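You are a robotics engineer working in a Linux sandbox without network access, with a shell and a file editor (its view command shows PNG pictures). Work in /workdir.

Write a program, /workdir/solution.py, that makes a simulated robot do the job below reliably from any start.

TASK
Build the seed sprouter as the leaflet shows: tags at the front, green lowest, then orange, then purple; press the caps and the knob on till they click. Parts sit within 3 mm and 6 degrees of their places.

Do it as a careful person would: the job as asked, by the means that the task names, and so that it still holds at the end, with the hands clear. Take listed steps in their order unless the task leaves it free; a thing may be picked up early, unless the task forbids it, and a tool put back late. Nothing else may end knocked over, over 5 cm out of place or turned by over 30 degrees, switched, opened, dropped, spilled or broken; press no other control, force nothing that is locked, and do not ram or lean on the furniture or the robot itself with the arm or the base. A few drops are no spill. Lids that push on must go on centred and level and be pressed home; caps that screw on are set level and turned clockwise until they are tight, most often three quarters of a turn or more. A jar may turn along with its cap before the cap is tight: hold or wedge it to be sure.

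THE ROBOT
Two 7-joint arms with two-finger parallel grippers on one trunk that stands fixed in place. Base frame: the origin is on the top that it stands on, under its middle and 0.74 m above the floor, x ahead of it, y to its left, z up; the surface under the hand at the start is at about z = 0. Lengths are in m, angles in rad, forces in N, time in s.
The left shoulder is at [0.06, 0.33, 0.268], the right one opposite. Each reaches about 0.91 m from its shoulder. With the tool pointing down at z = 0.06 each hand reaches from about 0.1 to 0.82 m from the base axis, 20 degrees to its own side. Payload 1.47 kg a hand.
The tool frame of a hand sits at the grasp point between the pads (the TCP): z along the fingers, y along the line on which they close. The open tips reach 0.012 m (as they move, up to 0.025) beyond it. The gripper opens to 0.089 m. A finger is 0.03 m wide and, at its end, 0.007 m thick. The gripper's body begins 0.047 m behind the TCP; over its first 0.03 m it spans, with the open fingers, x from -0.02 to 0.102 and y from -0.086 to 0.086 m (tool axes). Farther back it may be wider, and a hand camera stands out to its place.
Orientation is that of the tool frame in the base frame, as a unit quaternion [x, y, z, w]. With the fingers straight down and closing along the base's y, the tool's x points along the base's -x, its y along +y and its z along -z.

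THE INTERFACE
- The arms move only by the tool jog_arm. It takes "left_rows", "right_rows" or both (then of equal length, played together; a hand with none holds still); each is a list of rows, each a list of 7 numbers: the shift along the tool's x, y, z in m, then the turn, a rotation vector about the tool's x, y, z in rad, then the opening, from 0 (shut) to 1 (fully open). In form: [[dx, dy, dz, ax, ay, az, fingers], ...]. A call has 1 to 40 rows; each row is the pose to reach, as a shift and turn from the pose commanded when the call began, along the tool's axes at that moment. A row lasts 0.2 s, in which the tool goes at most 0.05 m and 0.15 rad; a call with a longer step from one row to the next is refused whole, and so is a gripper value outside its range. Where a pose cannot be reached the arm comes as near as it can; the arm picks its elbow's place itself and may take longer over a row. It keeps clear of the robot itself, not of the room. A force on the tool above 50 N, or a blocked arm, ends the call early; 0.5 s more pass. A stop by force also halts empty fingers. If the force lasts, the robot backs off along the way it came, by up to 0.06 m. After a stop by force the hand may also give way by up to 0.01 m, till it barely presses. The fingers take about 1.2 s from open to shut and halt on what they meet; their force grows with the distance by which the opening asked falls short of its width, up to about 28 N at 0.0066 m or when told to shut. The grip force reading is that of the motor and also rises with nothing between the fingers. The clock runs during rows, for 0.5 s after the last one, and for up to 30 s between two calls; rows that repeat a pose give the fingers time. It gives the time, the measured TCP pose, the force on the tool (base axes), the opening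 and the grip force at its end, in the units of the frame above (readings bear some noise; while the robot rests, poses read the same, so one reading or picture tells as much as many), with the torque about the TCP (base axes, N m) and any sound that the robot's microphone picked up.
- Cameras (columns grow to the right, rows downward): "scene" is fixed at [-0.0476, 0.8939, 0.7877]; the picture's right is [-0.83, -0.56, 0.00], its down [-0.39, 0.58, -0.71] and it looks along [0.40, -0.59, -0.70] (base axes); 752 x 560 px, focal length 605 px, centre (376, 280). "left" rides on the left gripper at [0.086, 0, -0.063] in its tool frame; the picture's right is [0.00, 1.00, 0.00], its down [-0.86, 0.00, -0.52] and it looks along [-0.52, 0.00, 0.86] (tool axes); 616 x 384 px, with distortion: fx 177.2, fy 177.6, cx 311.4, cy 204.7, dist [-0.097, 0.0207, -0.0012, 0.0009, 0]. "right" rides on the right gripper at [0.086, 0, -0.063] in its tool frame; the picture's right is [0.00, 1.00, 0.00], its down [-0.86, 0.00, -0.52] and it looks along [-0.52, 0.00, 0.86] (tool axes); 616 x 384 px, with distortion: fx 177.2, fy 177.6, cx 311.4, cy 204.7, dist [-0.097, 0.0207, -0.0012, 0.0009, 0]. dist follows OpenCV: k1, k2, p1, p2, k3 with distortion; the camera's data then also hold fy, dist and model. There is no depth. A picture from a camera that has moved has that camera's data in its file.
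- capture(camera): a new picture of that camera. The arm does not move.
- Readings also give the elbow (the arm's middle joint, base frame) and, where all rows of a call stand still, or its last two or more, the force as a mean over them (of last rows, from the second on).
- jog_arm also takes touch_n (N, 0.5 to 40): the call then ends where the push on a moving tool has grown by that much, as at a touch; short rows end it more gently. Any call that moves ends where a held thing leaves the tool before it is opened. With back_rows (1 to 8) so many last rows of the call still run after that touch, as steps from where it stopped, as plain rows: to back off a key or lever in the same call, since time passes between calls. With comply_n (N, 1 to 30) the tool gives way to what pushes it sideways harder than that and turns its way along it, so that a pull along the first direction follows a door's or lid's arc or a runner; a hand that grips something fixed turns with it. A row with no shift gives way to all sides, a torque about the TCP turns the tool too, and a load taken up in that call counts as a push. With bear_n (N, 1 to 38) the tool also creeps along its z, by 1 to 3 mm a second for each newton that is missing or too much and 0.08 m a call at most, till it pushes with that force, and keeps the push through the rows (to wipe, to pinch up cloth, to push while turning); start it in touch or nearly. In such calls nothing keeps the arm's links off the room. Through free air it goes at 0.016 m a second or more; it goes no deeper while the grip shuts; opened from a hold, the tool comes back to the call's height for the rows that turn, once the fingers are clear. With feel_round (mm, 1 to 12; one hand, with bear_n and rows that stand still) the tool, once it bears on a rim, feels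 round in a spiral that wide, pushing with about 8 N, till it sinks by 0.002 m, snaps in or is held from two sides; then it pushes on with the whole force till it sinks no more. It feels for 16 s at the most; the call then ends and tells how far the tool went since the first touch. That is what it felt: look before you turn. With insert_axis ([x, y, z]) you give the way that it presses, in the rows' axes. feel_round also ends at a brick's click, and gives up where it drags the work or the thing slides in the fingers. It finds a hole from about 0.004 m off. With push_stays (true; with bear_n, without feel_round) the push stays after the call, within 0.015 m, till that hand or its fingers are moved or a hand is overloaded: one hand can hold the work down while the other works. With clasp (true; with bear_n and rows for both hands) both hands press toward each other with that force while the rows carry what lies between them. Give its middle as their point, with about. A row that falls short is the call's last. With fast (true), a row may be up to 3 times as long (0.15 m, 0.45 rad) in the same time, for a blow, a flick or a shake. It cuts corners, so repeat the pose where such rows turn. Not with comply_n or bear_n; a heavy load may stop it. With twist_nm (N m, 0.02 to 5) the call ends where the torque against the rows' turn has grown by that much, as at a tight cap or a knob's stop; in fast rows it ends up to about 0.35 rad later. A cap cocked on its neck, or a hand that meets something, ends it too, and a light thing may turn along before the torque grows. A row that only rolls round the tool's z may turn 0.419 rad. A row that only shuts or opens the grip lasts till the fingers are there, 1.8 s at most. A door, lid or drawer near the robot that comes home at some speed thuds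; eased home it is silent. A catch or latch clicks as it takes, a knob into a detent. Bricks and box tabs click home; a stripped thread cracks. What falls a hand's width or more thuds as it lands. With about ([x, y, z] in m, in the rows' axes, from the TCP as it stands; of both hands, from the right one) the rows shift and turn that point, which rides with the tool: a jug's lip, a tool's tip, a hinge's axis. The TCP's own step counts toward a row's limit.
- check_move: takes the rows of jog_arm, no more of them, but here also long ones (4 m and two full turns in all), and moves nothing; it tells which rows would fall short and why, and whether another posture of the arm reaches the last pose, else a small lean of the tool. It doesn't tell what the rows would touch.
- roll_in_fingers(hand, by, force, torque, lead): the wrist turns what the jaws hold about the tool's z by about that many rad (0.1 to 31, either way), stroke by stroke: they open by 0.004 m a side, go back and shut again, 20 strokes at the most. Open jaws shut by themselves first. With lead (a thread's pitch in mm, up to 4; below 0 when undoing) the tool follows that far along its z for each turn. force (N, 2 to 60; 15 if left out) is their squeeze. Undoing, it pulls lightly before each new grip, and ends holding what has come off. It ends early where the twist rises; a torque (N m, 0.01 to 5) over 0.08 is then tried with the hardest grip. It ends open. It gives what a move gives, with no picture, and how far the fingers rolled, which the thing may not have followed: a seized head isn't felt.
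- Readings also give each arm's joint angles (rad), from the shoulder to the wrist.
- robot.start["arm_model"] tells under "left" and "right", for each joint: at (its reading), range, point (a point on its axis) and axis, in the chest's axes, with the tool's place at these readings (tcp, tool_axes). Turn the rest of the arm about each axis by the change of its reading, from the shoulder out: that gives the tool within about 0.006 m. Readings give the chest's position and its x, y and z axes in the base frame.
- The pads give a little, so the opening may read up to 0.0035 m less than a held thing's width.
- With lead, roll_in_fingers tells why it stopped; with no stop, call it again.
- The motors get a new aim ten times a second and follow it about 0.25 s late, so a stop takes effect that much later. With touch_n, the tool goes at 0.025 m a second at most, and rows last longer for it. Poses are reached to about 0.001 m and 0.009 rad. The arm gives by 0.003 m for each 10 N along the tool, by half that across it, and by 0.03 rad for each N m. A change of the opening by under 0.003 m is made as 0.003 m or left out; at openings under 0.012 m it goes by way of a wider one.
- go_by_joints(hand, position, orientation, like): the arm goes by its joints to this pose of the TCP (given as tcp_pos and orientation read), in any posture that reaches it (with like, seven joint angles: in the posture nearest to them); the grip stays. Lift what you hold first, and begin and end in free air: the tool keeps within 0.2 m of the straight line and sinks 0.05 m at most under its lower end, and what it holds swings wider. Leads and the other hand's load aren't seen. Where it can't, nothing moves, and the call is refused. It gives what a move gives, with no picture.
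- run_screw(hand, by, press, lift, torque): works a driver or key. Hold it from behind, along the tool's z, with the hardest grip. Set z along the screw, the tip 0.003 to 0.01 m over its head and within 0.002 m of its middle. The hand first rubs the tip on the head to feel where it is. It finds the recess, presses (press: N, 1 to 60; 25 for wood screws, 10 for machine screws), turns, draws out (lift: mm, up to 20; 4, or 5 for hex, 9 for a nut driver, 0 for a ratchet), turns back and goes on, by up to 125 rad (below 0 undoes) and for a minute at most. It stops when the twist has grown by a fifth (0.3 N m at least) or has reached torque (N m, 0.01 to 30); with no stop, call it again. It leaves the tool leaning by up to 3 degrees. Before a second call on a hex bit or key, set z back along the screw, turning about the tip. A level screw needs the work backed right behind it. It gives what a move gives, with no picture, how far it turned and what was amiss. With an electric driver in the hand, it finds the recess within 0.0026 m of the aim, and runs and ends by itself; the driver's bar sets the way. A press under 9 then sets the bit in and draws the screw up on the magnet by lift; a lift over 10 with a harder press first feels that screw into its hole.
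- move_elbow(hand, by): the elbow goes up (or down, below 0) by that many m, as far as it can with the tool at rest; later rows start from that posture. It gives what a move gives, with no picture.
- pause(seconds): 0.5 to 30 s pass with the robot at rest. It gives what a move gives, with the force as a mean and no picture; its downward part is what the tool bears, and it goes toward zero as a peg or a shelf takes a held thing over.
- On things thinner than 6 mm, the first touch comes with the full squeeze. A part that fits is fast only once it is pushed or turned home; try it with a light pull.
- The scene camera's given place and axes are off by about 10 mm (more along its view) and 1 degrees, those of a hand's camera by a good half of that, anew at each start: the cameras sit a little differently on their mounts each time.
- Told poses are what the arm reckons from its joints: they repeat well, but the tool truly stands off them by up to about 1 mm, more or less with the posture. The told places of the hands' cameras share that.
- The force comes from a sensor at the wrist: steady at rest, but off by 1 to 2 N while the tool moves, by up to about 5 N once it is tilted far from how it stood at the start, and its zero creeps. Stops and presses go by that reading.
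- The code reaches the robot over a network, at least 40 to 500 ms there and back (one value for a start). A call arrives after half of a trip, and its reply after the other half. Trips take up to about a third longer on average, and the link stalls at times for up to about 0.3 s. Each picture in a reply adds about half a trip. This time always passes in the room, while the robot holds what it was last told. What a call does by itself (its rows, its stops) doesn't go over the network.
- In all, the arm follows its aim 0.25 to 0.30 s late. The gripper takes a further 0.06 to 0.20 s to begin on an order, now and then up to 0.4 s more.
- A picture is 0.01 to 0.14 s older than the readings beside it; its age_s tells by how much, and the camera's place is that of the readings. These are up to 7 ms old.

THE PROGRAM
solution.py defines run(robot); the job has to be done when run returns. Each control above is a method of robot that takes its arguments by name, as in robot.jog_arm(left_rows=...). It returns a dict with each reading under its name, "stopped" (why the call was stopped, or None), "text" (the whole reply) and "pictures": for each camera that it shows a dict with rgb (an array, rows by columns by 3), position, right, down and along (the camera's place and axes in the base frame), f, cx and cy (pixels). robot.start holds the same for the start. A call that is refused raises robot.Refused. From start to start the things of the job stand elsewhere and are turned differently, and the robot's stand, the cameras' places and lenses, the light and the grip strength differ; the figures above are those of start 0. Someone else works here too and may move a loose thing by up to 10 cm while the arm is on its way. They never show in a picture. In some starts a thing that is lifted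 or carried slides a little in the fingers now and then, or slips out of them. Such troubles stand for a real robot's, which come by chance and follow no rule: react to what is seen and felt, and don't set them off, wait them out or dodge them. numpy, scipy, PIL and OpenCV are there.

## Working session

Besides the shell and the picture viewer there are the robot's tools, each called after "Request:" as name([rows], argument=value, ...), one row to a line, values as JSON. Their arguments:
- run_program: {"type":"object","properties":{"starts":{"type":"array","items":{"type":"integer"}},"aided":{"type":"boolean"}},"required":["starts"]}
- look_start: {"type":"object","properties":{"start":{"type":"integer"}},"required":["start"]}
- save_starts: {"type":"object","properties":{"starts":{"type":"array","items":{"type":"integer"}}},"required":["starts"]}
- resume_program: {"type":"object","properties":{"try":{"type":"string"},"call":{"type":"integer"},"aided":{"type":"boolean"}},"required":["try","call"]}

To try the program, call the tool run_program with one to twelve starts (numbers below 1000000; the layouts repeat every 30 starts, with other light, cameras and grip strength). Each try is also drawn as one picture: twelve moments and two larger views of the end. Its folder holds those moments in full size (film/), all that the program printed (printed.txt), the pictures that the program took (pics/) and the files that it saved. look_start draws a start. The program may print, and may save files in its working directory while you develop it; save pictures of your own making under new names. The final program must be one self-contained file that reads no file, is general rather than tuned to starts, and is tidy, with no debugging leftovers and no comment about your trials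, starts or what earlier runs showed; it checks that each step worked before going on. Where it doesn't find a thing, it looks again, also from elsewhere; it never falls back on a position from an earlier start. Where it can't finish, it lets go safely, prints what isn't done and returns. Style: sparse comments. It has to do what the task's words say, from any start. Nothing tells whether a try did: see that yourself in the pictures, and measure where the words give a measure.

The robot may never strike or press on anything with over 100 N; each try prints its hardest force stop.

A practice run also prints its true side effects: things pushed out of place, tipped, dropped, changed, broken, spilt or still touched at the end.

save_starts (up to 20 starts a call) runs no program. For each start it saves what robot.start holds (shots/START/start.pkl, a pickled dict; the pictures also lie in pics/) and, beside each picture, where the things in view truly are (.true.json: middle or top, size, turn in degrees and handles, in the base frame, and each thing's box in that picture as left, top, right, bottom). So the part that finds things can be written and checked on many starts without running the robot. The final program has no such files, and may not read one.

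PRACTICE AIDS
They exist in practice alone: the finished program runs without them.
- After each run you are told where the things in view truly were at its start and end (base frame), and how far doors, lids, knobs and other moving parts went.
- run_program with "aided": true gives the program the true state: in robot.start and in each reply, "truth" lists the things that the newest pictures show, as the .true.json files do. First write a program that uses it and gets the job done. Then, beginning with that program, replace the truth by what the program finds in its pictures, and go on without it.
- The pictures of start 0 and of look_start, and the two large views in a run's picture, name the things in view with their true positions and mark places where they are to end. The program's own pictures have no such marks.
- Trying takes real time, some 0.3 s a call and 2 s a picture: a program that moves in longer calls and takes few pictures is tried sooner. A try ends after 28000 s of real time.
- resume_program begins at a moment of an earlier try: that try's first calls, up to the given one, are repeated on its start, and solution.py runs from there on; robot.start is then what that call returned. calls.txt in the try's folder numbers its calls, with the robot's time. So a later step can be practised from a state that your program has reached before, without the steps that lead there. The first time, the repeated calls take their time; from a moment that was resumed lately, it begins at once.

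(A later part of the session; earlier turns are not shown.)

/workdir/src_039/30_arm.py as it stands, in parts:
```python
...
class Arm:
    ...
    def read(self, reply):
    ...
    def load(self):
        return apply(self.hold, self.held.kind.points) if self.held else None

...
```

Request:
run_program(starts=[156,157,158,159,160,161,162,163,164,165,166,167])

```text
start 156: the program ran to its end; ended at 785 s after 327 calls; force stops 0; side effects: none; picture: runs/039_start156/film.png
truly, at the start (base frame, m): sprouter basin middle [0.417, 0.129, 0.023], turned -91.0 degrees; sprouting tray middle [0.237, 0.333, 0.021], turned 106.0 degrees; seed sieve middle [0.251, 0.086, 0.014], turned -95.0 degrees; sieve divider middle [0.513, -0.227, 0.017], turned -65.0 degrees; mung tag middle [0.548, -0.114, 0.019], turned -65.0 degrees; sprouting tray middle [0.492, 0.3, 0.021], turned -88.0 degrees; seed sieve middle [0.448, -0.015, 0.014], turned -95.0 degrees; sieve divider middle [0.549, -0.21, 0.017], turned -65.0 degrees; lentil tag middle [0.475, -0.149, 0.019], turned -65.0 degrees; seed sieve middle [0.273, -0.069, 0.014], turned -82.0 degrees; sieve divider middle [0.585, -0.193, 0.017], turned -65.0 degrees; radish tag middle [0.512, -0.132, 0.019], turned -65.0 degrees; sprouting tray middle [0.23, 0.533, 0.021], turned 148.0 degrees; sprouter lid middle [0.596, 0.552, 0.013], turned -166.0 degrees; siphon cap middle [0.515, 0.422, 0.008], turned 27.0 degrees; siphon cap middle [0.536, 0.088, 0.008], turned 152.0 degrees
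truly, at the end (base frame, m): sprouter basin middle [0.416, 0.129, 0.023], turned -91.0 degrees; sprouting tray middle [0.651, 0.546, 0.033], turned -81.0 degrees; seed sieve middle [0.251, 0.086, 0.014], turned -95.0 degrees; sieve divider middle [0.513, -0.227, 0.017], turned -65.0 degrees; mung tag middle [0.338, 0.13, 0.064], turned -91.0 degrees; sprouting tray middle [0.404, 0.129, 0.06], turned -91.0 degrees; seed sieve middle [0.416, 0.128, 0.057], turned -91.0 degrees; sieve divider middle [0.549, -0.21, 0.017], turned -65.0 degrees; lentil tag middle [0.475, -0.149, 0.019], turned -65.0 degrees; seed sieve middle [0.273, -0.069, 0.014], turned -82.0 degrees; sieve divider middle [0.416, 0.128, 0.06], turned 88.0 degrees; radish tag middle [0.512, -0.132, 0.019], turned -65.0 degrees; sprouting tray middle [0.23, 0.533, 0.021], turned 148.0 degrees; sprouter lid middle [0.595, 0.552, 0.013], turned -166.0 degrees; siphon cap middle [0.45, -0.35, 0.012], turned 68.0 degrees; siphon cap middle [0.35, -0.301, 0.012], turned -56.0 degrees
Stopped: the basin is nowhere to be seen. Not done: tray, sieve, cap, orange tag, divider, tray, sieve, cap, purple tag, divider, lid, knob.

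start 157: the program ran to its end; ended at 1347 s after 593 calls; force stops 0; side effects: none; picture: runs/039_start157/film.png
truly, at the start (base frame, m): sprouter basin middle [0.41, 0.157, 0.023], turned -88.0 degrees; sprouting tray middle [0.245, 0.324, 0.021], turned 165.0 degrees; seed sieve middle [0.127, 0.095, 0.014], turned -94.0 degrees; sieve divider middle [0.455, -0.234, 0.017], turned -86.0 degrees; mung tag middle [0.528, -0.142, 0.019], turned -86.0 degrees; sprouting tray middle [0.483, 0.364, 0.021], turned -88.0 degrees; seed sieve middle [0.466, -0.009, 0.014], turned -19.0 degrees; sieve divider middle [0.495, -0.231, 0.017], turned -86.0 degrees; lentil tag middle [0.448, -0.147, 0.019], turned -86.0 degrees; seed sieve middle [0.232, -0.134, 0.014], turned -79.0 degrees; sieve divider middle [0.535, -0.228, 0.017], turned -86.0 degrees; radish tag middle [0.488, -0.144, 0.019], turned -86.0 degrees; sprouting tray middle [0.239, 0.591, 0.021], turned 166.0 degrees; sprouter lid middle [0.608, 0.51, 0.013], turned -103.0 degrees; siphon cap middle [0.409, 0.503, 0.008], turned 179.0 degrees; siphon cap middle [0.35, 0.504, 0.008], turned 82.0 degrees
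truly, at the end (base frame, m): sprouter basin middle [0.41, 0.157, 0.023], turned -88.0 degrees; sprouting tray middle [0.398, 0.157, 0.095], turned -88.0 degrees; seed sieve middle [0.411, 0.158, 0.092], turned -88.0 degrees; mung tag middle [0.331, 0.156, 0.064], turned 92.0 degrees; sprouting tray middle [0.398, 0.157, 0.06], turned -88.0 degrees; seed sieve middle [0.41, 0.157, 0.057], turned -88.0 degrees; lentil tag middle [0.333, 0.155, 0.099], turned -88.0 degrees; seed sieve middle [0.412, 0.157, 0.127], turned -88.0 degrees; sieve divider middle [0.411, 0.157, 0.13], turned 92.0 degrees; radish tag middle [0.333, 0.155, 0.134], turned 92.0 degrees; sprouting tray middle [0.398, 0.157, 0.13], turned -88.0 degrees; sprouter lid middle [0.411, 0.157, 0.157], turned -178.0 degrees; siphon cap middle [0.438, 0.132, 0.126], turned -130.0 degrees; siphon cap middle [0.437, 0.133, 0.091], turned -168.0 degrees; siphon cap middle [0.437, 0.133, 0.056], turned 160.0 degrees; lid knob middle [0.411, 0.157, 0.167], turned -160.0 degrees
Setback: the lid left the fingers.
Setback: the knob is not where it was.
The sprouter is built.

start 158: the program ran to its end; ended at 1173 s after 521 calls; force stops 0; side effects: none; picture: runs/039_start158/film.png
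truly, at the start (base frame, m): sprouter basin middle [0.447, 0.165, 0.023], turned -80.0 degrees; sprouting tray middle [0.266, 0.354, 0.021], turned -119.0 degrees; seed sieve middle [0.187, 0.135, 0.014], turned 10.0 degrees; sieve divider middle [0.488, -0.266, 0.017], turned -66.0 degrees; mung tag middle [0.526, -0.154, 0.019], turned -66.0 degrees; sprouting tray middle [0.488, 0.325, 0.021], turned -90.0 degrees; seed sieve middle [0.425, -0.015, 0.014], turned -73.0 degrees; sieve divider middle [0.525, -0.25, 0.017], turned -66.0 degrees; lentil tag middle [0.453, -0.187, 0.019], turned -66.0 degrees; seed sieve middle [0.237, -0.124, 0.014], turned -88.0 degrees; sieve divider middle [0.561, -0.234, 0.017], turned -66.0 degrees; radish tag middle [0.489, -0.171, 0.019], turned -66.0 degrees; sprouting tray middle [0.307, 0.569, 0.021], turned -115.0 degrees; sprouter lid middle [0.496, 0.522, 0.013], turned -33.0 degrees; siphon cap middle [0.306, 0.053, 0.008], turned -14.0 degrees; siphon cap middle [0.479, 0.413, 0.008], turned 143.0 degrees
truly, at the end (base frame, m): sprouter basin middle [0.447, 0.165, 0.023], turned -80.0 degrees; sprouting tray middle [0.435, 0.163, 0.095], turned -80.0 degrees; seed sieve middle [0.448, 0.165, 0.092], turned -80.0 degrees; sieve divider middle [0.448, 0.165, 0.13], turned -80.0 degrees; mung tag middle [0.37, 0.152, 0.064], turned -80.0 degrees; sprouting tray middle [0.435, 0.163, 0.06], turned -80.0 degrees; seed sieve middle [0.448, 0.165, 0.057], turned -80.0 degrees; sieve divider middle [0.448, 0.164, 0.095], turned 99.0 degrees; lentil tag middle [0.37, 0.151, 0.099], turned 100.0 degrees; seed sieve middle [0.448, 0.164, 0.127], turned -80.0 degrees; sieve divider middle [0.448, 0.165, 0.06], turned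 -81.0 degrees; radish tag middle [0.372, 0.151, 0.134], turned -80.0 degrees; sprouting tray middle [0.435, 0.162, 0.13], turned -80.0 degrees; sprouter lid middle [0.448, 0.164, 0.157], turned -170.0 degrees; siphon cap middle [0.478, 0.144, 0.091], turned 107.0 degrees; siphon cap middle [0.478, 0.143, 0.126], turned 151.0 degrees
Setback: the cap left the fingers.
Setback: the lid left the fingers.
The sprouter is built.

start 159: the program ran to its end; ended at 1602 s after 683 calls; force stops 0; side effects: none; picture: runs/039_start159/film.png
truly, at the start (base frame, m): sprouter basin middle [0.38, 0.185, 0.023], turned 91.0 degrees; sprouting tray middle [0.282, 0.373, 0.021], turned 180.0 degrees; seed sieve middle [0.239, 0.052, 0.014], turned -91.0 degrees; sieve divider middle [0.373, -0.15, 0.017], turned -108.0 degrees; mung tag middle [0.476, -0.092, 0.019], turned -108.0 degrees; sprouting tray middle [0.433, 0.37, 0.021], turned -86.0 degrees; seed sieve middle [0.383, 0.032, 0.014], turned -86.0 degrees; sieve divider middle [0.411, -0.162, 0.017], turned -108.0 degrees; lentil tag middle [0.4, -0.067, 0.019], turned -108.0 degrees; seed sieve middle [0.193, -0.114, 0.014], turned -53.0 degrees; sieve divider middle [0.449, -0.174, 0.017], turned -108.0 degrees; radish tag middle [0.438, -0.079, 0.019], turned -108.0 degrees; sprouting tray middle [0.166, 0.593, 0.021], turned -37.0 degrees; sprouter lid middle [0.415, 0.548, 0.013], turned -143.0 degrees; siphon cap middle [0.241, 0.193, 0.008], turned 51.0 degrees; siphon cap middle [0.186, 0.151, 0.008], turned -143.0 degrees
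truly, at the end (base frame, m): sprouter basin middle [0.38, 0.185, 0.023], turned 91.0 degrees; sprouting tray middle [0.393, 0.186, 0.095], turned 92.0 degrees; seed sieve middle [0.381, 0.186, 0.092], turned 92.0 degrees; mung tag middle [0.458, 0.188, 0.064], turned 91.0 degrees; sprouting tray middle [0.393, 0.186, 0.06], turned 92.0 degrees; seed sieve middle [0.38, 0.186, 0.057], turned 91.0 degrees; sieve divider middle [0.381, 0.186, 0.095], turned -89.0 degrees; lentil tag middle [0.458, 0.188, 0.099], turned 92.0 degrees; seed sieve middle [0.381, 0.186, 0.127], turned 92.0 degrees; sieve divider middle [0.381, 0.186, 0.13], turned 92.0 degrees; radish tag middle [0.459, 0.188, 0.134], turned 92.0 degrees; sprouting tray middle [0.393, 0.186, 0.13], turned 92.0 degrees; sprouter lid middle [0.38, 0.185, 0.157], turned -88.0 degrees; lid knob middle [0.38, 0.185, 0.167], turned -78.0 degrees
Setback: the divider left the fingers.
Setback: no way to take the divider.
Setback: the tray left the fingers.
Setback: the tray left the fingers.
Setback: the tray left the fingers.
The sprouter is built.

start 160: the program ran to its end; ended at 1122 s after 533 calls; force stops 0; side effects: none; picture: runs/039_start160/film.png
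truly, at the start (base frame, m): sprouter basin middle [0.42, 0.265, 0.023], turned 0.0 degrees; sprouting tray middle [0.278, 0.447, 0.021], turned -35.0 degrees; seed sieve middle [0.299, 0.076, 0.014], turned -95.0 degrees; sieve divider middle [0.453, -0.106, 0.017], turned -87.0 degrees; mung tag middle [0.528, -0.014, 0.019], turned -87.0 degrees; sprouting tray middle [0.493, 0.433, 0.021], turned -90.0 degrees; seed sieve middle [0.462, 0.106, 0.014], turned 161.0 degrees; sieve divider middle [0.493, -0.103, 0.017], turned -87.0 degrees; lentil tag middle [0.448, -0.019, 0.019], turned -87.0 degrees; seed sieve middle [0.306, -0.095, 0.014], turned -78.0 degrees; sieve divider middle [0.533, -0.101, 0.017], turned -87.0 degrees; radish tag middle [0.488, -0.017, 0.019], turned -87.0 degrees; sprouting tray middle [0.294, 0.684, 0.021], turned 44.0 degrees; sprouter lid middle [0.521, 0.624, 0.013], turned -26.0 degrees; siphon cap middle [0.229, 0.306, 0.008], turned -36.0 degrees; siphon cap middle [0.306, 0.195, 0.008], turned -138.0 degrees
truly, at the end (base frame, m): sprouter basin middle [0.42, 0.265, 0.023], turned 0.0 degrees; sprouting tray middle [0.421, 0.253, 0.095], turned 0.0 degrees; seed sieve middle [0.42, 0.265, 0.092], turned 0.0 degrees; mung tag middle [0.42, 0.187, 0.064], turned -1.0 degrees; sprouting tray middle [0.42, 0.253, 0.06], turned 0.0 degrees; seed sieve middle [0.421, 0.266, 0.057], turned 0.0 degrees; sieve divider middle [0.42, 0.265, 0.095], turned 180.0 degrees; lentil tag middle [0.421, 0.188, 0.099], turned -1.0 degrees; seed sieve middle [0.422, 0.266, 0.127], turned 0.0 degrees; sieve divider middle [0.422, 0.266, 0.13], turned 179.0 degrees; radish tag middle [0.421, 0.189, 0.134], turned 0.0 degrees; sprouting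 tray middle [0.421, 0.254, 0.13], turned 0.0 degrees; sprouter lid middle [0.421, 0.266, 0.157], turned -90.0 degrees; lid knob middle [0.421, 0.266, 0.167], turned 72.0 degrees
The sprouter is built.

start 161: the program ran to its end; ended at 1190 s after 534 calls; force stops 0; side effects: none; picture: runs/039_start161/film.png
truly, at the start (base frame, m): sprouter basin middle [0.368, 0.221, 0.023], turned 178.0 degrees; sprouting tray middle [0.241, 0.417, 0.021], turned -98.0 degrees; seed sieve middle [0.265, 0.035, 0.014], turned -90.0 degrees; sieve divider middle [0.397, -0.172, 0.017], turned -114.0 degrees; mung tag middle [0.506, -0.125, 0.019], turned -114.0 degrees; sprouting tray middle [0.418, 0.378, 0.021], turned -86.0 degrees; seed sieve middle [0.429, 0.03, 0.014], turned -137.0 degrees; sieve divider middle [0.434, -0.188, 0.017], turned -114.0 degrees; lentil tag middle [0.433, -0.092, 0.019], turned -114.0 degrees; seed sieve middle [0.229, -0.138, 0.014], turned -74.0 degrees; sieve divider middle [0.47, -0.205, 0.017], turned -114.0 degrees; radish tag middle [0.469, -0.109, 0.019], turned -114.0 degrees; sprouting tray middle [0.278, 0.633, 0.021], turned -87.0 degrees; sprouter lid middle [0.555, 0.557, 0.013], turned -45.0 degrees; siphon cap middle [0.266, 0.278, 0.008], turned 107.0 degrees; siphon cap middle [0.113, 0.018, 0.008], turned -177.0 degrees
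truly, at the end (base frame, m): sprouter basin middle [0.368, 0.221, 0.023], turned 178.0 degrees; sprouting tray middle [0.369, 0.232, 0.095], turned 178.0 degrees; seed sieve middle [0.369, 0.219, 0.092], turned 178.0 degrees; mung tag middle [0.371, 0.298, 0.064], turned -2.0 degrees; sprouting tray middle [0.369, 0.233, 0.06], turned 178.0 degrees; seed sieve middle [0.369, 0.22, 0.057], turned 178.0 degrees; lentil tag middle [0.372, 0.297, 0.099], turned -2.0 degrees; seed sieve middle [0.369, 0.22, 0.127], turned 178.0 degrees; sieve divider middle [0.369, 0.22, 0.13], turned 178.0 degrees; radish tag middle [0.372, 0.298, 0.134], turned -2.0 degrees; sprouting tray middle [0.37, 0.232, 0.13], turned 178.0 degrees; sprouter lid middle [0.369, 0.219, 0.157], turned 88.0 degrees; siphon cap middle [0.342, 0.195, 0.126], turned 172.0 degrees; siphon cap middle [0.341, 0.195, 0.056], turned 113.0 degrees; siphon cap middle [0.342, 0.195, 0.091], turned 20.0 degrees; lid knob middle [0.369, 0.219, 0.167], turned -171.0 degrees
The sprouter is built.

start 162: the program ran to its end; ended at 1267 s after 523 calls; force stops 0; side effects: none; picture: runs/039_start162/film.png
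truly, at the start (base frame, m): sprouter basin middle [0.379, -0.033, 0.023], turned -79.0 degrees; sprouting tray middle [0.313, 0.125, 0.021], turned -90.0 degrees; seed sieve middle [0.144, -0.113, 0.014], turned 157.0 degrees; sieve divider middle [0.437, -0.372, 0.017], turned -100.0 degrees; mung tag middle [0.531, -0.3, 0.019], turned -100.0 degrees; sprouting tray middle [0.488, 0.125, 0.021], turned -90.0 degrees; seed sieve middle [0.445, -0.188, 0.014], turned -92.0 degrees; sieve divider middle [0.477, -0.379, 0.017], turned -100.0 degrees; lentil tag middle [0.453, -0.286, 0.019], turned -100.0 degrees; seed sieve middle [0.283, -0.334, 0.014], turned -58.0 degrees; sieve divider middle [0.516, -0.386, 0.017], turned -100.0 degrees; radish tag middle [0.492, -0.293, 0.019], turned -100.0 degrees; sprouting tray middle [0.329, 0.361, 0.021], turned 32.0 degrees; sprouter lid middle [0.508, 0.319, 0.013], turned -83.0 degrees; siphon cap middle [0.359, 0.23, 0.008], turned 158.0 degrees; siphon cap middle [0.532, -0.006, 0.008], turned 2.0 degrees
truly, at the end (base frame, m): sprouter basin middle [0.379, -0.033, 0.023], turned -79.0 degrees; sprouting tray middle [0.367, -0.036, 0.06], turned -79.0 degrees; seed sieve middle [0.38, -0.033, 0.092], turned -79.0 degrees; mung tag middle [0.302, -0.048, 0.064], turned -79.0 degrees; sprouting tray middle [0.367, -0.036, 0.095], turned -79.0 degrees; seed sieve middle [0.38, -0.034, 0.057], turned -79.0 degrees; lentil tag middle [0.302, -0.049, 0.099], turned -79.0 degrees; seed sieve middle [0.379, -0.034, 0.127], turned -79.0 degrees; radish tag middle [0.302, -0.049, 0.134], turned -79.0 degrees; sprouting tray middle [0.366, -0.036, 0.13], turned -79.0 degrees; sprouter lid middle [0.379, -0.033,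 0.157], turned -79.0 degrees; siphon cap middle [0.409, -0.055, 0.126], turned -152.0 degrees; lid knob middle [0.379, -0.033, 0.167], turned 143.0 degrees; slotted parts board middle [0.481, -0.354, 0.007], turned -100.0 degrees
The sprouter is built.

start 163: the program ran to its end; ended at 1687 s after 768 calls; force stops 1, the hardest at 80 N; side effects: pills was pushed out of place; picture: runs/039_start163/film.png
truly, at the start (base frame, m): sprouter basin middle [0.453, 0.151, 0.023], turned -82.0 degrees; sprouting tray middle [0.317, 0.338, 0.021], turned -92.0 degrees; seed sieve middle [0.257, 0.049, 0.014], turned -177.0 degrees; sieve divider middle [0.5, -0.224, 0.017], turned -98.0 degrees; mung tag middle [0.591, -0.148, 0.019], turned -98.0 degrees; sprouting tray middle [0.486, 0.323, 0.021], turned -85.0 degrees; seed sieve middle [0.48, -0.021, 0.014], turned 108.0 degrees; sieve divider middle [0.54, -0.229, 0.017], turned -98.0 degrees; lentil tag middle [0.512, -0.137, 0.019], turned -98.0 degrees; seed sieve middle [0.253, -0.104, 0.014], turned -93.0 degrees; sieve divider middle [0.58, -0.234, 0.017], turned -98.0 degrees; radish tag middle [0.551, -0.143, 0.019], turned -98.0 degrees; sprouting tray middle [0.277, 0.512, 0.021], turned -75.0 degrees; sprouter lid middle [0.547, 0.523, 0.013], turned -7.0 degrees; siphon cap middle [0.314, 0.227, 0.008], turned -143.0 degrees; siphon cap middle [0.292, 0.126, 0.008], turned 5.0 degrees
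truly, at the end (base frame, m): sprouter basin middle [0.453, 0.151, 0.023], turned -82.0 degrees; sprouting tray middle [0.441, 0.15, 0.095], turned -82.0 degrees; seed sieve middle [0.454, 0.152, 0.092], turned -82.0 degrees; mung tag middle [0.376, 0.14, 0.064], turned 98.0 degrees; sprouting tray middle [0.441, 0.149, 0.06], turned -82.0 degrees; seed sieve middle [0.453, 0.152, 0.057], turned -82.0 degrees; sieve divider middle [0.454, 0.152, 0.095], turned -82.0 degrees; lentil tag middle [0.376, 0.141, 0.099], turned -82.0 degrees; seed sieve middle [0.454, 0.151, 0.127], turned -82.0 degrees; sieve divider middle [0.454, 0.151, 0.13], turned -82.0 degrees; radish tag middle [0.377, 0.14, 0.134], turned -82.0 degrees; sprouting tray middle [0.442, 0.149, 0.13], turned -82.0 degrees; sprouter lid middle [0.454, 0.15, 0.157], turned -172.0 degrees; siphon cap middle [0.483, 0.129, 0.126], turned 154.0 degrees; siphon cap middle [0.483, 0.129, 0.056], turned -157.0 degrees; siphon cap middle [0.483, 0.129, 0.091], turned -31.0 degrees
Setback: the cap left the fingers.
Setback: the orange tag left the fingers.
Setback: the cap has shifted in the fingers.
Setback: the divider does not go in.
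The sprouter is built.

start 164: the program ran to its end; ended at 1256 s after 540 calls; force stops 0; side effects: none; picture: runs/039_start164/film.png
truly, at the start (base frame, m): sprouter basin middle [0.421, 0.158, 0.023], turned 0.0 degrees; sprouting tray middle [0.272, 0.366, 0.021], turned 5.0 degrees; seed sieve middle [0.311, -0.015, 0.014], turned -98.0 degrees; sieve divider middle [0.433, -0.238, 0.017], turned -87.0 degrees; mung tag middle [0.509, -0.148, 0.019], turned -87.0 degrees; sprouting tray middle [0.451, 0.338, 0.021], turned -77.0 degrees; seed sieve middle [0.453, -0.02, 0.014], turned -100.0 degrees; sieve divider middle [0.473, -0.237, 0.017], turned -87.0 degrees; lentil tag middle [0.43, -0.151, 0.019], turned -87.0 degrees; seed sieve middle [0.309, -0.154, 0.014], turned -106.0 degrees; sieve divider middle [0.513, -0.235, 0.017], turned -87.0 degrees; radish tag middle [0.47, -0.15, 0.019], turned -87.0 degrees; sprouting tray middle [0.244, 0.55, 0.021], turned -15.0 degrees; sprouter lid middle [0.549, 0.567, 0.013], turned 114.0 degrees; siphon cap middle [0.246, 0.218, 0.008], turned 87.0 degrees; siphon cap middle [0.299, 0.11, 0.008], turned 177.0 degrees
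truly, at the end (base frame, m): sprouter basin middle [0.421, 0.158, 0.023], turned 0.0 degrees; sprouting tray middle [0.421, 0.146, 0.095], turned 0.0 degrees; seed sieve middle [0.422, 0.159, 0.092], turned 0.0 degrees; mung tag middle [0.421, 0.08, 0.064], turned 0.0 degrees; sprouting tray middle [0.421, 0.146, 0.06], turned 0.0 degrees; seed sieve middle [0.421, 0.158, 0.057], turned 0.0 degrees; lentil tag middle [0.421, 0.079, 0.099], turned 0.0 degrees; seed sieve middle [0.421, 0.158, 0.127], turned 0.0 degrees; radish tag middle [0.422, 0.08, 0.134], turned 180.0 degrees; sprouting tray middle [0.421, 0.145, 0.13], turned 0.0 degrees; sprouter lid middle [0.421, 0.157, 0.157], turned -180.0 degrees; lid knob middle [0.421, 0.157, 0.167], turned 102.0 degrees; slotted parts board middle [0.472, -0.212, 0.007], turned -87.0 degrees
The sprouter is built.

start 165: the program ran to its end; ended at 1413 s after 694 calls; force stops 0; side effects: none; picture: runs/039_start165/film.png
truly, at the start (base frame, m): sprouter basin middle [0.405, -0.256, 0.023], turned 173.0 degrees; sprouting tray middle [0.279, -0.076, 0.021], turned 86.0 degrees; seed sieve middle [0.322, -0.424, 0.014], turned 74.0 degrees; sieve divider middle [0.425, -0.62, 0.017], turned -90.0 degrees; mung tag middle [0.505, -0.533, 0.019], turned -90.0 degrees; sprouting tray middle [0.45, -0.067, 0.021], turned -86.0 degrees; seed sieve middle [0.67, -0.583, 0.014], turned 72.0 degrees; sieve divider middle [0.465, -0.62, 0.017], turned -90.0 degrees; lentil tag middle [0.425, -0.533, 0.019], turned -90.0 degrees; seed sieve middle [0.279, -0.577, 0.014], turned -93.0 degrees; sieve divider middle [0.505, -0.62, 0.017], turned -90.0 degrees; radish tag middle [0.465,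 -0.533, 0.019], turned -90.0 degrees; sprouting tray middle [0.276, 0.148, 0.021], turned 5.0 degrees; sprouter lid middle [0.531, 0.123, 0.013], turned -177.0 degrees; siphon cap middle [0.29, -0.314, 0.008], turned -29.0 degrees; siphon cap middle [0.382, 0.118, 0.008], turned -121.0 degrees
truly, at the end (base frame, m): sprouter basin middle [0.469, -0.253, 0.023], turned 177.0 degrees; sprouting tray middle [0.471, -0.24, 0.095], turned 176.0 degrees; seed sieve middle [0.47, -0.253, 0.057], turned 177.0 degrees; sieve divider middle [0.469, -0.253, 0.13], turned -4.0 degrees; sprouting tray middle [0.471, -0.24, 0.06], turned 177.0 degrees; seed sieve middle [0.469, -0.253, 0.127], turned 176.0 degrees; seed sieve middle [0.469, -0.253, 0.092], turned 176.0 degrees; radish tag middle [0.475, -0.174, 0.134], turned -4.0 degrees; sprouting tray middle [0.47, -0.24, 0.13], turned 176.0 degrees; sprouter lid middle [0.469, -0.252, 0.157], turned -4.0 degrees; siphon cap middle [0.442, -0.277, 0.126], turned 104.0 degrees; siphon cap middle [0.442, -0.277, 0.091], turned 50.0 degrees; lid knob middle [0.469, -0.252, 0.167], turned 35.0 degrees; slotted parts board middle [0.465, -0.595, 0.007], turned -90.0 degrees
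Setback: the tray does not go in.
Setback: the tray does not go in.
Setback: the divider does not go in.
The sprouter is built.

start 166: the program ran to its end; ended at 1320 s after 551 calls; force stops 0; side effects: none; picture: runs/039_start166/film.png
truly, at the start (base frame, m): sprouter basin middle [0.399, 0.141, 0.023], turned -85.0 degrees; sprouting tray middle [0.331, 0.322, 0.021], turned -14.0 degrees; seed sieve middle [0.291, -0.014, 0.014], turned 102.0 degrees; sieve divider middle [0.417, -0.203, 0.017], turned -93.0 degrees; mung tag middle [0.501, -0.12, 0.019], turned -93.0 degrees; sprouting tray middle [0.498, 0.347, 0.021], turned -93.0 degrees; seed sieve middle [0.465, -0.015, 0.014], turned -90.0 degrees; sieve divider middle [0.457, -0.205, 0.017], turned -93.0 degrees; lentil tag middle [0.421, -0.116, 0.019], turned -93.0 degrees; seed sieve middle [0.279, -0.171, 0.014], turned -119.0 degrees; sieve divider middle [0.497, -0.207, 0.017], turned -93.0 degrees; radish tag middle [0.461, -0.118, 0.019], turned -93.0 degrees; sprouting tray middle [0.297, 0.501, 0.021], turned -94.0 degrees; sprouter lid middle [0.586, 0.523, 0.013], turned 99.0 degrees; siphon cap middle [0.211, 0.256, 0.008], turned 44.0 degrees; siphon cap middle [0.199, 0.075, 0.008], turned 101.0 degrees
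truly, at the end (base frame, m): sprouter basin middle [0.399, 0.141, 0.023], turned -85.0 degrees; sprouting tray middle [0.387, 0.14, 0.06], turned -85.0 degrees; seed sieve middle [0.399, 0.141, 0.092], turned -85.0 degrees; mung tag middle [0.322, 0.135, 0.064], turned -85.0 degrees; sprouting tray middle [0.387, 0.14, 0.095], turned -85.0 degrees; seed sieve middle [0.4, 0.141, 0.057], turned -85.0 degrees; lentil tag middle [0.322, 0.135, 0.099], turned 95.0 degrees; seed sieve middle [0.401, 0.14, 0.127], turned -85.0 degrees; radish tag middle [0.323, 0.134, 0.134], turned 94.0 degrees; sprouting tray middle [0.388, 0.139, 0.13], turned -85.0 degrees; sprouter lid middle [0.401, 0.14, 0.157], turned 5.0 degrees; siphon cap middle [0.428, 0.117, 0.091], turned -172.0 degrees; siphon cap middle [0.428, 0.116, 0.126], turned 35.0 degrees; siphon cap middle [0.428, 0.117, 0.056], turned -137.0 degrees; lid knob middle [0.401, 0.14, 0.167], turned -129.0 degrees; slotted parts board middle [0.458, -0.18, 0.007], turned -93.0 degrees
The sprouter is built.

start 167: the program ran to its end; ended at 1542 s after 600 calls; force stops 0; side effects: none; picture: runs/039_start167/film.png
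truly, at the start (base frame, m): sprouter basin middle [0.431, -0.254, 0.023], turned 24.0 degrees; sprouting tray middle [0.298, -0.061, 0.021], turned -89.0 degrees; seed sieve middle [0.262, -0.422, 0.014], turned 98.0 degrees; sieve divider middle [0.477, -0.628, 0.017], turned -69.0 degrees; mung tag middle [0.521, -0.518, 0.019], turned -69.0 degrees; sprouting tray middle [0.47, -0.05, 0.021], turned -96.0 degrees; seed sieve middle [0.476, -0.418, 0.014], turned -91.0 degrees; sieve divider middle [0.515, -0.613, 0.017], turned -69.0 degrees; lentil tag middle [0.446, -0.547, 0.019], turned -69.0 degrees; seed sieve middle [0.228, -0.568, 0.014], turned -108.0 degrees; sieve divider middle [0.552, -0.599, 0.017], turned -69.0 degrees; radish tag middle [0.483, -0.532, 0.019], turned -69.0 degrees; sprouting tray middle [0.198, 0.121, 0.021], turned -42.0 degrees; sprouter lid middle [0.51, 0.139, 0.013], turned 13.0 degrees; siphon cap middle [0.35, -0.383, 0.008], turned -70.0 degrees; siphon cap middle [0.23, -0.268, 0.008], turned 137.0 degrees
truly, at the end (base frame, m): sprouter basin middle [0.432, -0.254, 0.023], turned 24.0 degrees; sprouting tray middle [0.437, -0.265, 0.095], turned 24.0 degrees; seed sieve middle [0.433, -0.254, 0.092], turned 24.0 degrees; sieve divider middle [0.433, -0.254, 0.13], turned 24.0 degrees; mung tag middle [0.464, -0.326, 0.064], turned 24.0 degrees; sprouting tray middle [0.437, -0.266, 0.06], turned 24.0 degrees; seed sieve middle [0.432, -0.254, 0.057], turned 24.0 degrees; sieve divider middle [0.432, -0.254, 0.095], turned 24.0 degrees; lentil tag middle [0.464, -0.326, 0.099], turned 24.0 degrees; seed sieve middle [0.433, -0.254, 0.127], turned 24.0 degrees; radish tag middle [0.464, -0.325, 0.134], turned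 24.0 degrees; sprouting tray middle [0.437, -0.265, 0.13], turned 24.0 degrees; sprouter lid middle [0.432, -0.254, 0.157], turned 114.0 degrees; siphon cap middle [0.445, -0.22, 0.091], turned -75.0 degrees; siphon cap middle [0.445, -0.219, 0.127], turned -45.0 degrees; lid knob middle [0.432, -0.254, 0.167], turned -171.0 degrees
Setback: the tray left the fingers.
Setback: the lid does not go in.
The sprouter is built.
```

```bash
cd /workdir && cat pv.py; sed -n 245,327p runs/039_start156/calls.txt | cut -c1-150 | head -90; ls runs/039_start156/pics | grep png | tail -42 | tr '\n' ' '
```

```text
import glob,cv2,numpy as np,sys
r,a,b=sys.argv[1],int(sys.argv[2]),int(sys.argv[3])
ims=[]
for f in sorted(glob.glob('/workdir/runs/%s/pics/*.png'%r)):
    n=f.split('/')[-1]
    if a<=int(n.split('_')[0])<=b:
        im=cv2.imread(f)[30:290,178:438].copy();cv2.putText(im,n[:5],(2,14),0,.5,(255,255,0),1);ims.append(im)
ims+=[ims[0]*0]*(-len(ims)%6)
cv2.imwrite('/workdir/v/a.png',np.vstack([np.hstack(ims[i:i+6]) for i in range(0,len(ims),6)]))
245 573.8 s capture
246 575.0 s jog_arm
247 581.1 s jog_arm
248 582.4 s jog_arm
249 585.3 s jog_arm
250 586.6 s jog_arm
251 589.5 s jog_arm
252 590.8 s jog_arm
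253 594.0 s jog_arm
254 595.4 s jog_arm
255 597.3 s jog_arm
256 598.6 s jog_arm
257 599.6 s jog_arm
258 603.9 s jog_arm
259 605.4 s jog_arm
260 609.0 s jog_arm
261 609.1 s capture
262 612.7 s jog_arm
263 612.8 s capture
264 614.0 s jog_arm
265 616.9 s jog_arm
266 618.4 s jog_arm
267 619.7 s jog_arm
268 621.2 s jog_arm
269 629.3 s jog_arm
270 629.4 s capture
271 630.6 s jog_arm
272 637.9 s jog_arm
273 639.4 s jog_arm
274 641.2 s jog_arm
275 641.3 s capture
276 646.1 s jog_arm
277 648.7 s jog_arm
278 648.9 s capture
279 650.8 s jog_arm
280 650.9 s capture
281 652.4 s jog_arm
282 655.2 s jog_arm
283 656.7 s jog_arm
284 658.0 s jog_arm
285 659.5 s jog_arm
286 668.3 s jog_arm
287 671.2 s jog_arm
288 671.3 s capture
289 673.0 s jog_arm
290 673.1 s capture
291 674.7 s jog_arm
292 674.9 s capture
293 677.2 s jog_arm
294 677.3 s capture
295 680.6 s jog_arm
296 680.7 s capture
297 683.1 s jog_arm
298 683.2 s capture
299 686.7 s jog_arm
300 688.0 s go_by_joints
301 688.2 s capture
302 694.4 s jog_arm
303 694.5 s capture
304 704.2 s jog_arm
305 712.8 s jog_arm
306 713.0 s capture
307 716.5 s jog_arm
308 716.6 s capture
309 721.3 s jog_arm
310 721.4 s capture
311 731.0 s jog_arm
312 733.1 s jog_arm
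313 736.1 s go_by_joints
314 736.4 s capture
315 740.0 s jog_arm
316 741.4 s go_by_joints
317 741.5 s capture
318 746.2 s jog_arm
319 746.4 s capture
320 748.7 s jog_arm
321 757.4 s jog_arm
322 766.1 s jog_arm
323 769.6 s jog_arm
324 771.0 s jog_arm
325 772.9 s jog_arm
326 778.8 s jog_arm
327 785.3 s jog_arm
108_right.png 123_right.png 126_right.png 140_left.png 142_left.png 144_left.png 158_left.png 161_left.png 177_left.png 179_left.png 187_left.png 201_left.png 203_left.png 205_left.png 212_left.png 218_left.png 224_right.png 226_right.png 235_right.png 274_right.png 276_right.png 284_right.png 301_right.png 303_right.png 311_right.png 316_right.png 319_left.png 321_left.png 330_left.png 332_left.png 334_left.png 336_left.png 338_left.png 340_right.png 343_right.png 345_right.png 349_left.png 351_left.png 353_left.png 357_right.png 361_right.png 363_right.png 
```

```bash
cd /workdir && grep -n -i "force\|stop" runs/039_start163/calls.txt | cut -c1-200 | head; head -5 runs/039_start163/calls.txt | cut -c1-200
```

```text
1 1.6 s jog_arm
2 3.0 s jog_arm
3 5.5 s jog_arm
4 8.5 s jog_arm
5 8.7 s capture
```

```bash
cd /workdir && cat > pw.py <<'E'
import glob,cv2,numpy as np,sys
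r,a,b=sys.argv[1],int(sys.argv[2]),int(sys.argv[3])
ims=[]
for f in sorted(glob.glob('/workdir/runs/%s/pics/*.png'%r),key=lambda f:int(f.split('/')[-1].split('_')[0])):
    n=f.split('/')[-1]
    if a<=int(n.split('_')[0])<=b:
        im=cv2.resize(cv2.imread(f),None,fx=.6,fy=.6,interpolation=cv2.INTER_AREA);cv2.putText(im,n[:6],(2,14),0,.5,(255,255,0),1);ims.append(im)
ims+=[ims[0]*0]*(-len(ims)%5)
cv2.imwrite('/workdir/v/a.png',np.vstack([np.hstack(ims[i:i+5]) for i in range(0,len(ims),5)]))
E
python3 pw.py 039_start156 311 363
```

```text
(no output)
```

View /workdir/v/a.png

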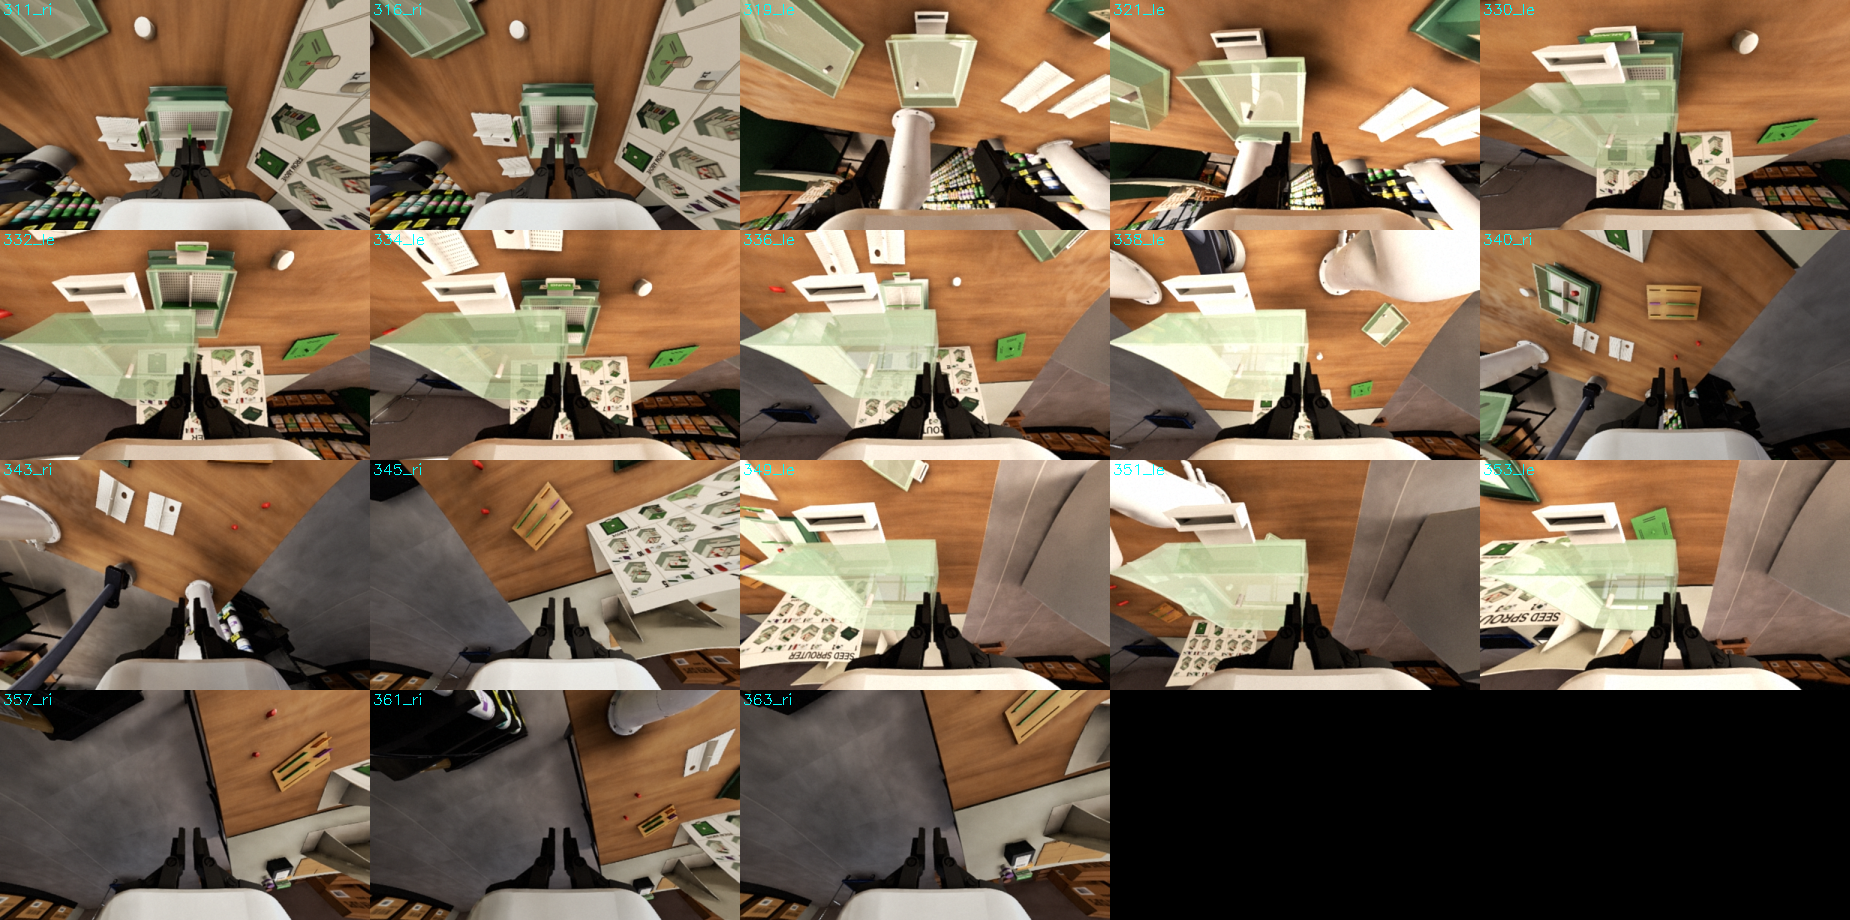

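View /workdir/runs/039_start163/film.png

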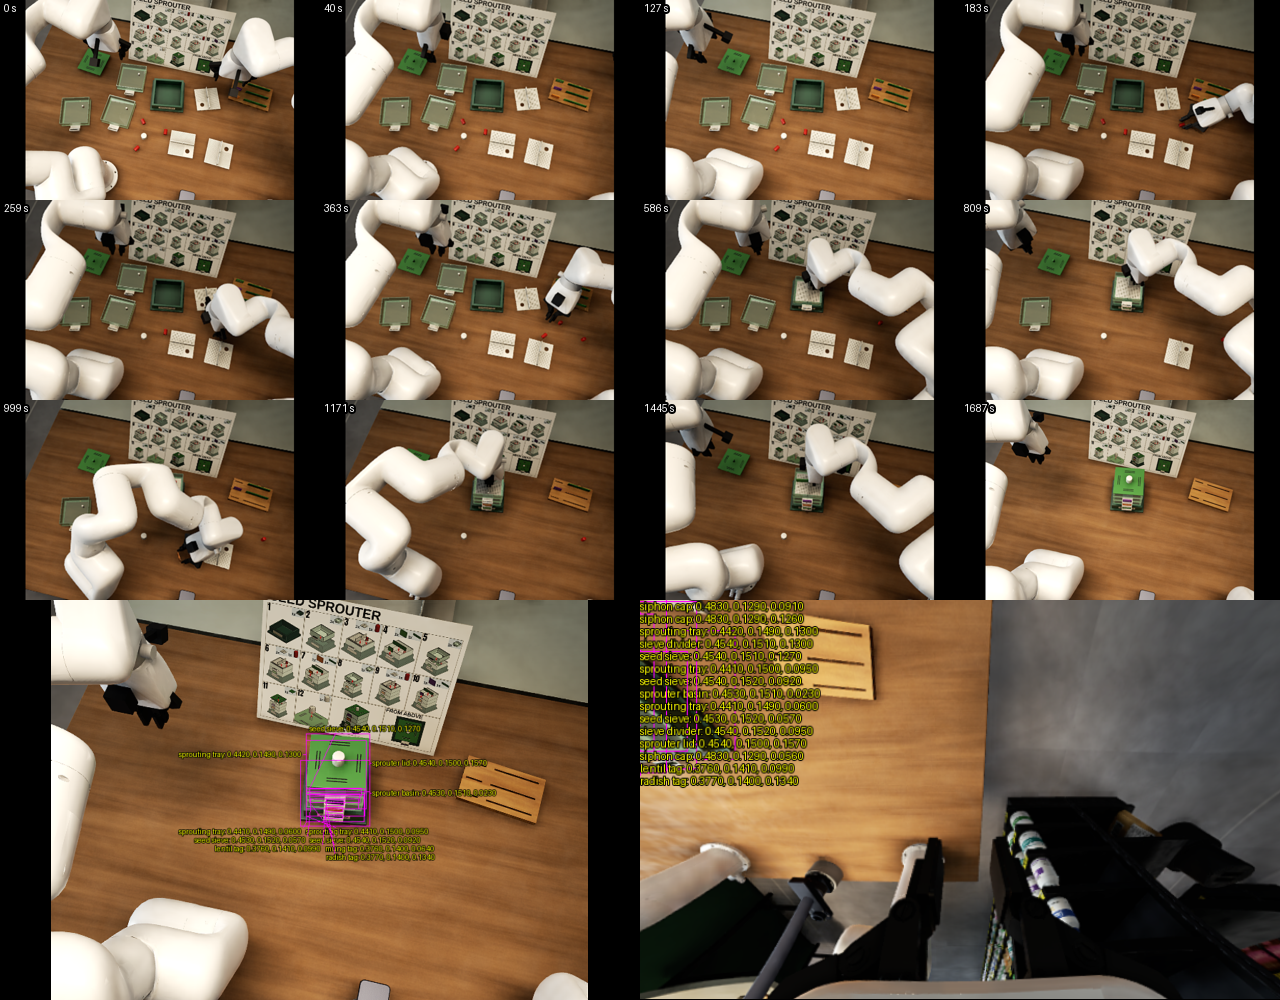

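```bash
cd /workdir && python3 - <<'E'
import glob,json,numpy as np
fs=sorted(glob.glob('runs/039_start163/pics/*_[lr]*.json'),key=lambda f:int(f.split('/')[-1].split('_')[0]))
caps=[l.split()[:2] for l in open('runs/039_start163/calls.txt') if 'capture' in l]
print(len(fs),len(caps));print(open(fs[5]).read()[:600])
out=[]
for f,c in zip(fs[2:],caps):
    j=json.load(open(f));out.append('%s c%s t%s %s'%(f.split('/')[-1][:5],c[0],c[1][:-2],(np.array(j['position'])*100).round().astype(int).tolist()))
print('; '.join(out))
E
```

```text
137 135
{"position": [0.3144, 0.104, 0.3926], "right": [0.5022, -0.8647, 0.0002], "down": [-0.7384, -0.4288, 0.5205], "along": [-0.4501, -0.2615, -0.8539], "f": 177.2, "cx": 311.4, "cy": 204.7, "fy": 177.6, "dist": [-0.097, 0.0207, -0.0012, 0.0009, 0], "model": "radial", "age_s": 0.111}
006_l c5 t8 [50, 3, 39]; 010_l c8 t15 [44, 40, 39]; 013_l c10 t19 [64, 30, 39]; 017_l c13 t24 [31, 10, 39]; 019_r c15 t28 [50, -3, 39]; 022_r c17 t32 [44, -40, 39]; 024_r c19 t36 [64, -30, 39]; 029_r c23 t44 [32, -10, 39]; 033_l c25 t65 [44, 27, 21]; 035_l c27 t69 [57, 17, 21]; 038_l c29 t73 [47, 3, 21]; 040_l c31 t77 [33, 13, 21]; 044_r c34 t84 [47, 3, 21]; 047_r c36 t88 [57, 17, 21]; 049_r c38 t92 [44, 27, 21]; 053_r c41 t98 [33, 13, 21]; 056_r c43 t107 [31, 16, 7]; 061_l c47 t133 [35, 14, 18]; 064_l c49 t135 [29, 17, 10]; 083_r c64 t174 [36, -8, 16]; 085_r c66 t179 [39, -12, 18]; 100_l c78 t205 [46, 34, 10]; 103_l c80 t216 [39, 29, 16]; 105_l c82 t218 [38, 28, 14]; 122_r c97 t253 [44, -21, 7]; 125_r c99 t259 [39, -12, 16]; 128_r c102 t266 [36, -8, 18]; 142_l c114 t291 [40, 13, 10]; 145_l c116 t306 [27, 13, 16]; 147_l c118 t308 [20, 12, 13]; 163_r c132 t344 [39, -12, 16]; 165_r c134 t348 [36, -7, 18]; 176_r c144 t366 [44, -16, 39]; 178_r c146 t369 [33, -22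, 17]; 180_r c148 t373 [44, -12, 17]; 182_r c150 t377 [33, -1, 17]; 184_r c152 t381 [23, -12, 17]; 187_r c154 t401 [31, -10, 16]; 189_r c156 t404 [26, -6, 14]; 203_r c169 t434 [46, -46, 7]; 205_r c171 t438 [41, -37, 16]; 207_r c173 t442 [39, -32, 18]; 220_l c185 t468 [53, 33, 22]; 223_l c187 t471 [59, 28, 15]; 230_l c194 t482 [55, 11, 17]; 235_l c199 t491 [55, 11, 22]; 239_l c202 t501 [45, -3, 21]; 241_l c204 t503 [40, -5, 14]; 248_l c211 t517 [54, 16, 20]; 254_l c216 t530 [54, 16, 21]; 261_r c223 t546 [37, -12, 16]; 263_r c225 t549 [37, -19, 14]; 272_r c233 t562 [54, 6, 20]; 294_r c254 t598 [67, -16, 19]; 296_r c256 t602 [58, -23, 15]; 305_r c264 t622 [36, 22, 20]; 310_r c269 t634 [36, 22, 22]; 312_r c271 t640 [58, -24, 19]; 314_r c273 t644 [49, -33, 15]; 322_r c280 t655 [47, 5, 20]; 327_r c285 t667 [47, 5, 22]; 331_l c289 t679 [33, 31, 22]; 333_l c291 t681 [38, 25, 15]; 341_l c298 t692 [52, 7, 21]; 346_l c303 t702 [52, 7, 25]; 349_l c306 t707 [26, 2, 21]; 351_l c308 t709 [26, -4, 14]; 358_l c315 t723 [54, 16, 23]; 364_l c320 t736 [54, 16, 25]; 370_r c326 t748 [41, -20, 16]; 372_r c328 t750 [44, -25, 14]; 381_r c336 t765 [54, 6, 23]; 396_r c351 t800 [54, 6, 23]; 445_r c398 t866 [59, -15, 19]; 447_r c400 t870 [50, -22, 15]; 458_l c411 t894 [52, 9, 39]; 461_l c413 t898 [50, 11, 16]; 463_l c415 t902 [60, 0, 16]; 466_l c418 t908 [50, -10, 16]; 468_l c420 t912 [43, 0, 16]; 470_l c422 t925 [51, 2, 15]; 472_l c424 t939 [46, -8, 15]; 474_l c426 t941 [47, -8, 13]; 488_l c439 t970 [44, -1, 15]; 491_l c442 t976 [41, -5, 18]; 505_l c455 t1006 [16, 12, 18]; 508_l c458 t1017 [27, 10, 14]; 515_l c465 t1031 [39, 5, 24]; 522_l c472 t1046 [39, 6, 26]; 524_r c474 t1050 [62, -24, 19]; 527_r c476 t1053 [52, -34, 15]; 536_r c485 t1072 [47, 5, 23]; 551_r c500 t1106 [47, 5, 25]; 554_l c502 t1111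 [30, 49, 22]; 556_l c504 t1113 [37, 45, 15]; 564_l c512 t1130 [52, 8, 25]; 569_l c517 t1139 [52, 7, 29]; 571_l c519 t1145 [28, -11, 21]; 573_l c521 t1147 [34, -11, 14]; 580_l c528 t1161 [54, 16, 27]; 586_l c533 t1174 [54, 16, 28]; 593_r c540 t1193 [34, -25, 16]; 595_r c542 t1196 [31, -20, 14]; 612_l c558 t1245 [19, -2, 16]; 614_l c560 t1247 [17, -5, 16]; 616_l c562 t1249 [15, -9, 39]; 620_r c566 t1258 [29, -15, 39]; 626_l c572 t1279 [26, 12, 39]; 630_r c576 t1292 [16, -9, 17]; 632_r c578 t1296 [27, 1, 17]; 634_r c580 t1300 [16, 12, 17]; 637_r c582 t1304 [9, 1, 17]; 641_l c586 t1317 [15, -1, 16]; 643_l c588 t1319 [15, -1, 16]; 645_l c590 t1322 [12, -6, 14]; 652_l c597 t1335 [42, 8, 27]; 670_r c615 t1364 [47, -13, 19]; 672_r c617 t1368 [56, -6, 15]; 682_r c626 t1386 [36, 23, 27]; 689_r c633 t1402 [36, 22, 29]; 691_r c635 t1408 [50, -22, 19]; 693_r c637 t1412 [59, -13, 15]; 700_r c644 t1427 [47, 4, 27]; 716_r c659 t1459 [47, 4, 27]; 757_l c699 t1551 [20, 8, 18]; 759_l c701 t1555 [31, 0, 14]; 766_l c708 t1569 [44, 26, 27]; 771_l c713 t1581 [44, 26, 29]; 773_l c715 t1585 [53, 55, 21]; 775_l c717 t1588 [51, 60, 15]; 783_l c724 t1605 [51, 8, 27]; 790_l c731 t1618 [51, 8, 31]; 793_r c734 t1627 [26, 23, 16]; 795_r c736 t1629 [29, 28, 14]; 802_r c743 t1644 [40, 22, 28]
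```

```bash
cd /workdir && sed -n 550,580p runs/039_start163/calls.txt | tr '\n' ';'; cat > solution.py <<'E'
def run(robot):
    print(robot.start["text"])
E
python3 pw.py 039_start163 612 645
```

```text
550 1216.3 s jog_arm;551 1221.8 s jog_arm;552 1222.6 s jog_arm;553 1227.9 s jog_arm;554 1229.3 s jog_arm;555 1231.2 s jog_arm;556 1236.7 s jog_arm;557 1245.0 s jog_arm;558 1245.1 s capture;559 1246.8 s jog_arm;560 1247.0 s capture;561 1249.7 s jog_arm;562 1249.9 s capture;563 1254.3 s jog_arm;564 1256.7 s jog_arm;565 1258.2 s go_by_joints;566 1258.3 s capture;567 1268.0 s jog_arm;568 1272.3 s jog_arm;569 1275.7 s jog_arm;570 1278.4 s jog_arm;571 1279.6 s go_by_joints;572 1279.7 s capture;573 1283.2 s jog_arm;574 1290.1 s jog_arm;575 1292.4 s go_by_joints;576 1292.5 s capture;577 1296.2 s jog_arm;578 1296.4 s capture;579 1299.9 s jog_arm;580 1300.0 s capture;
```

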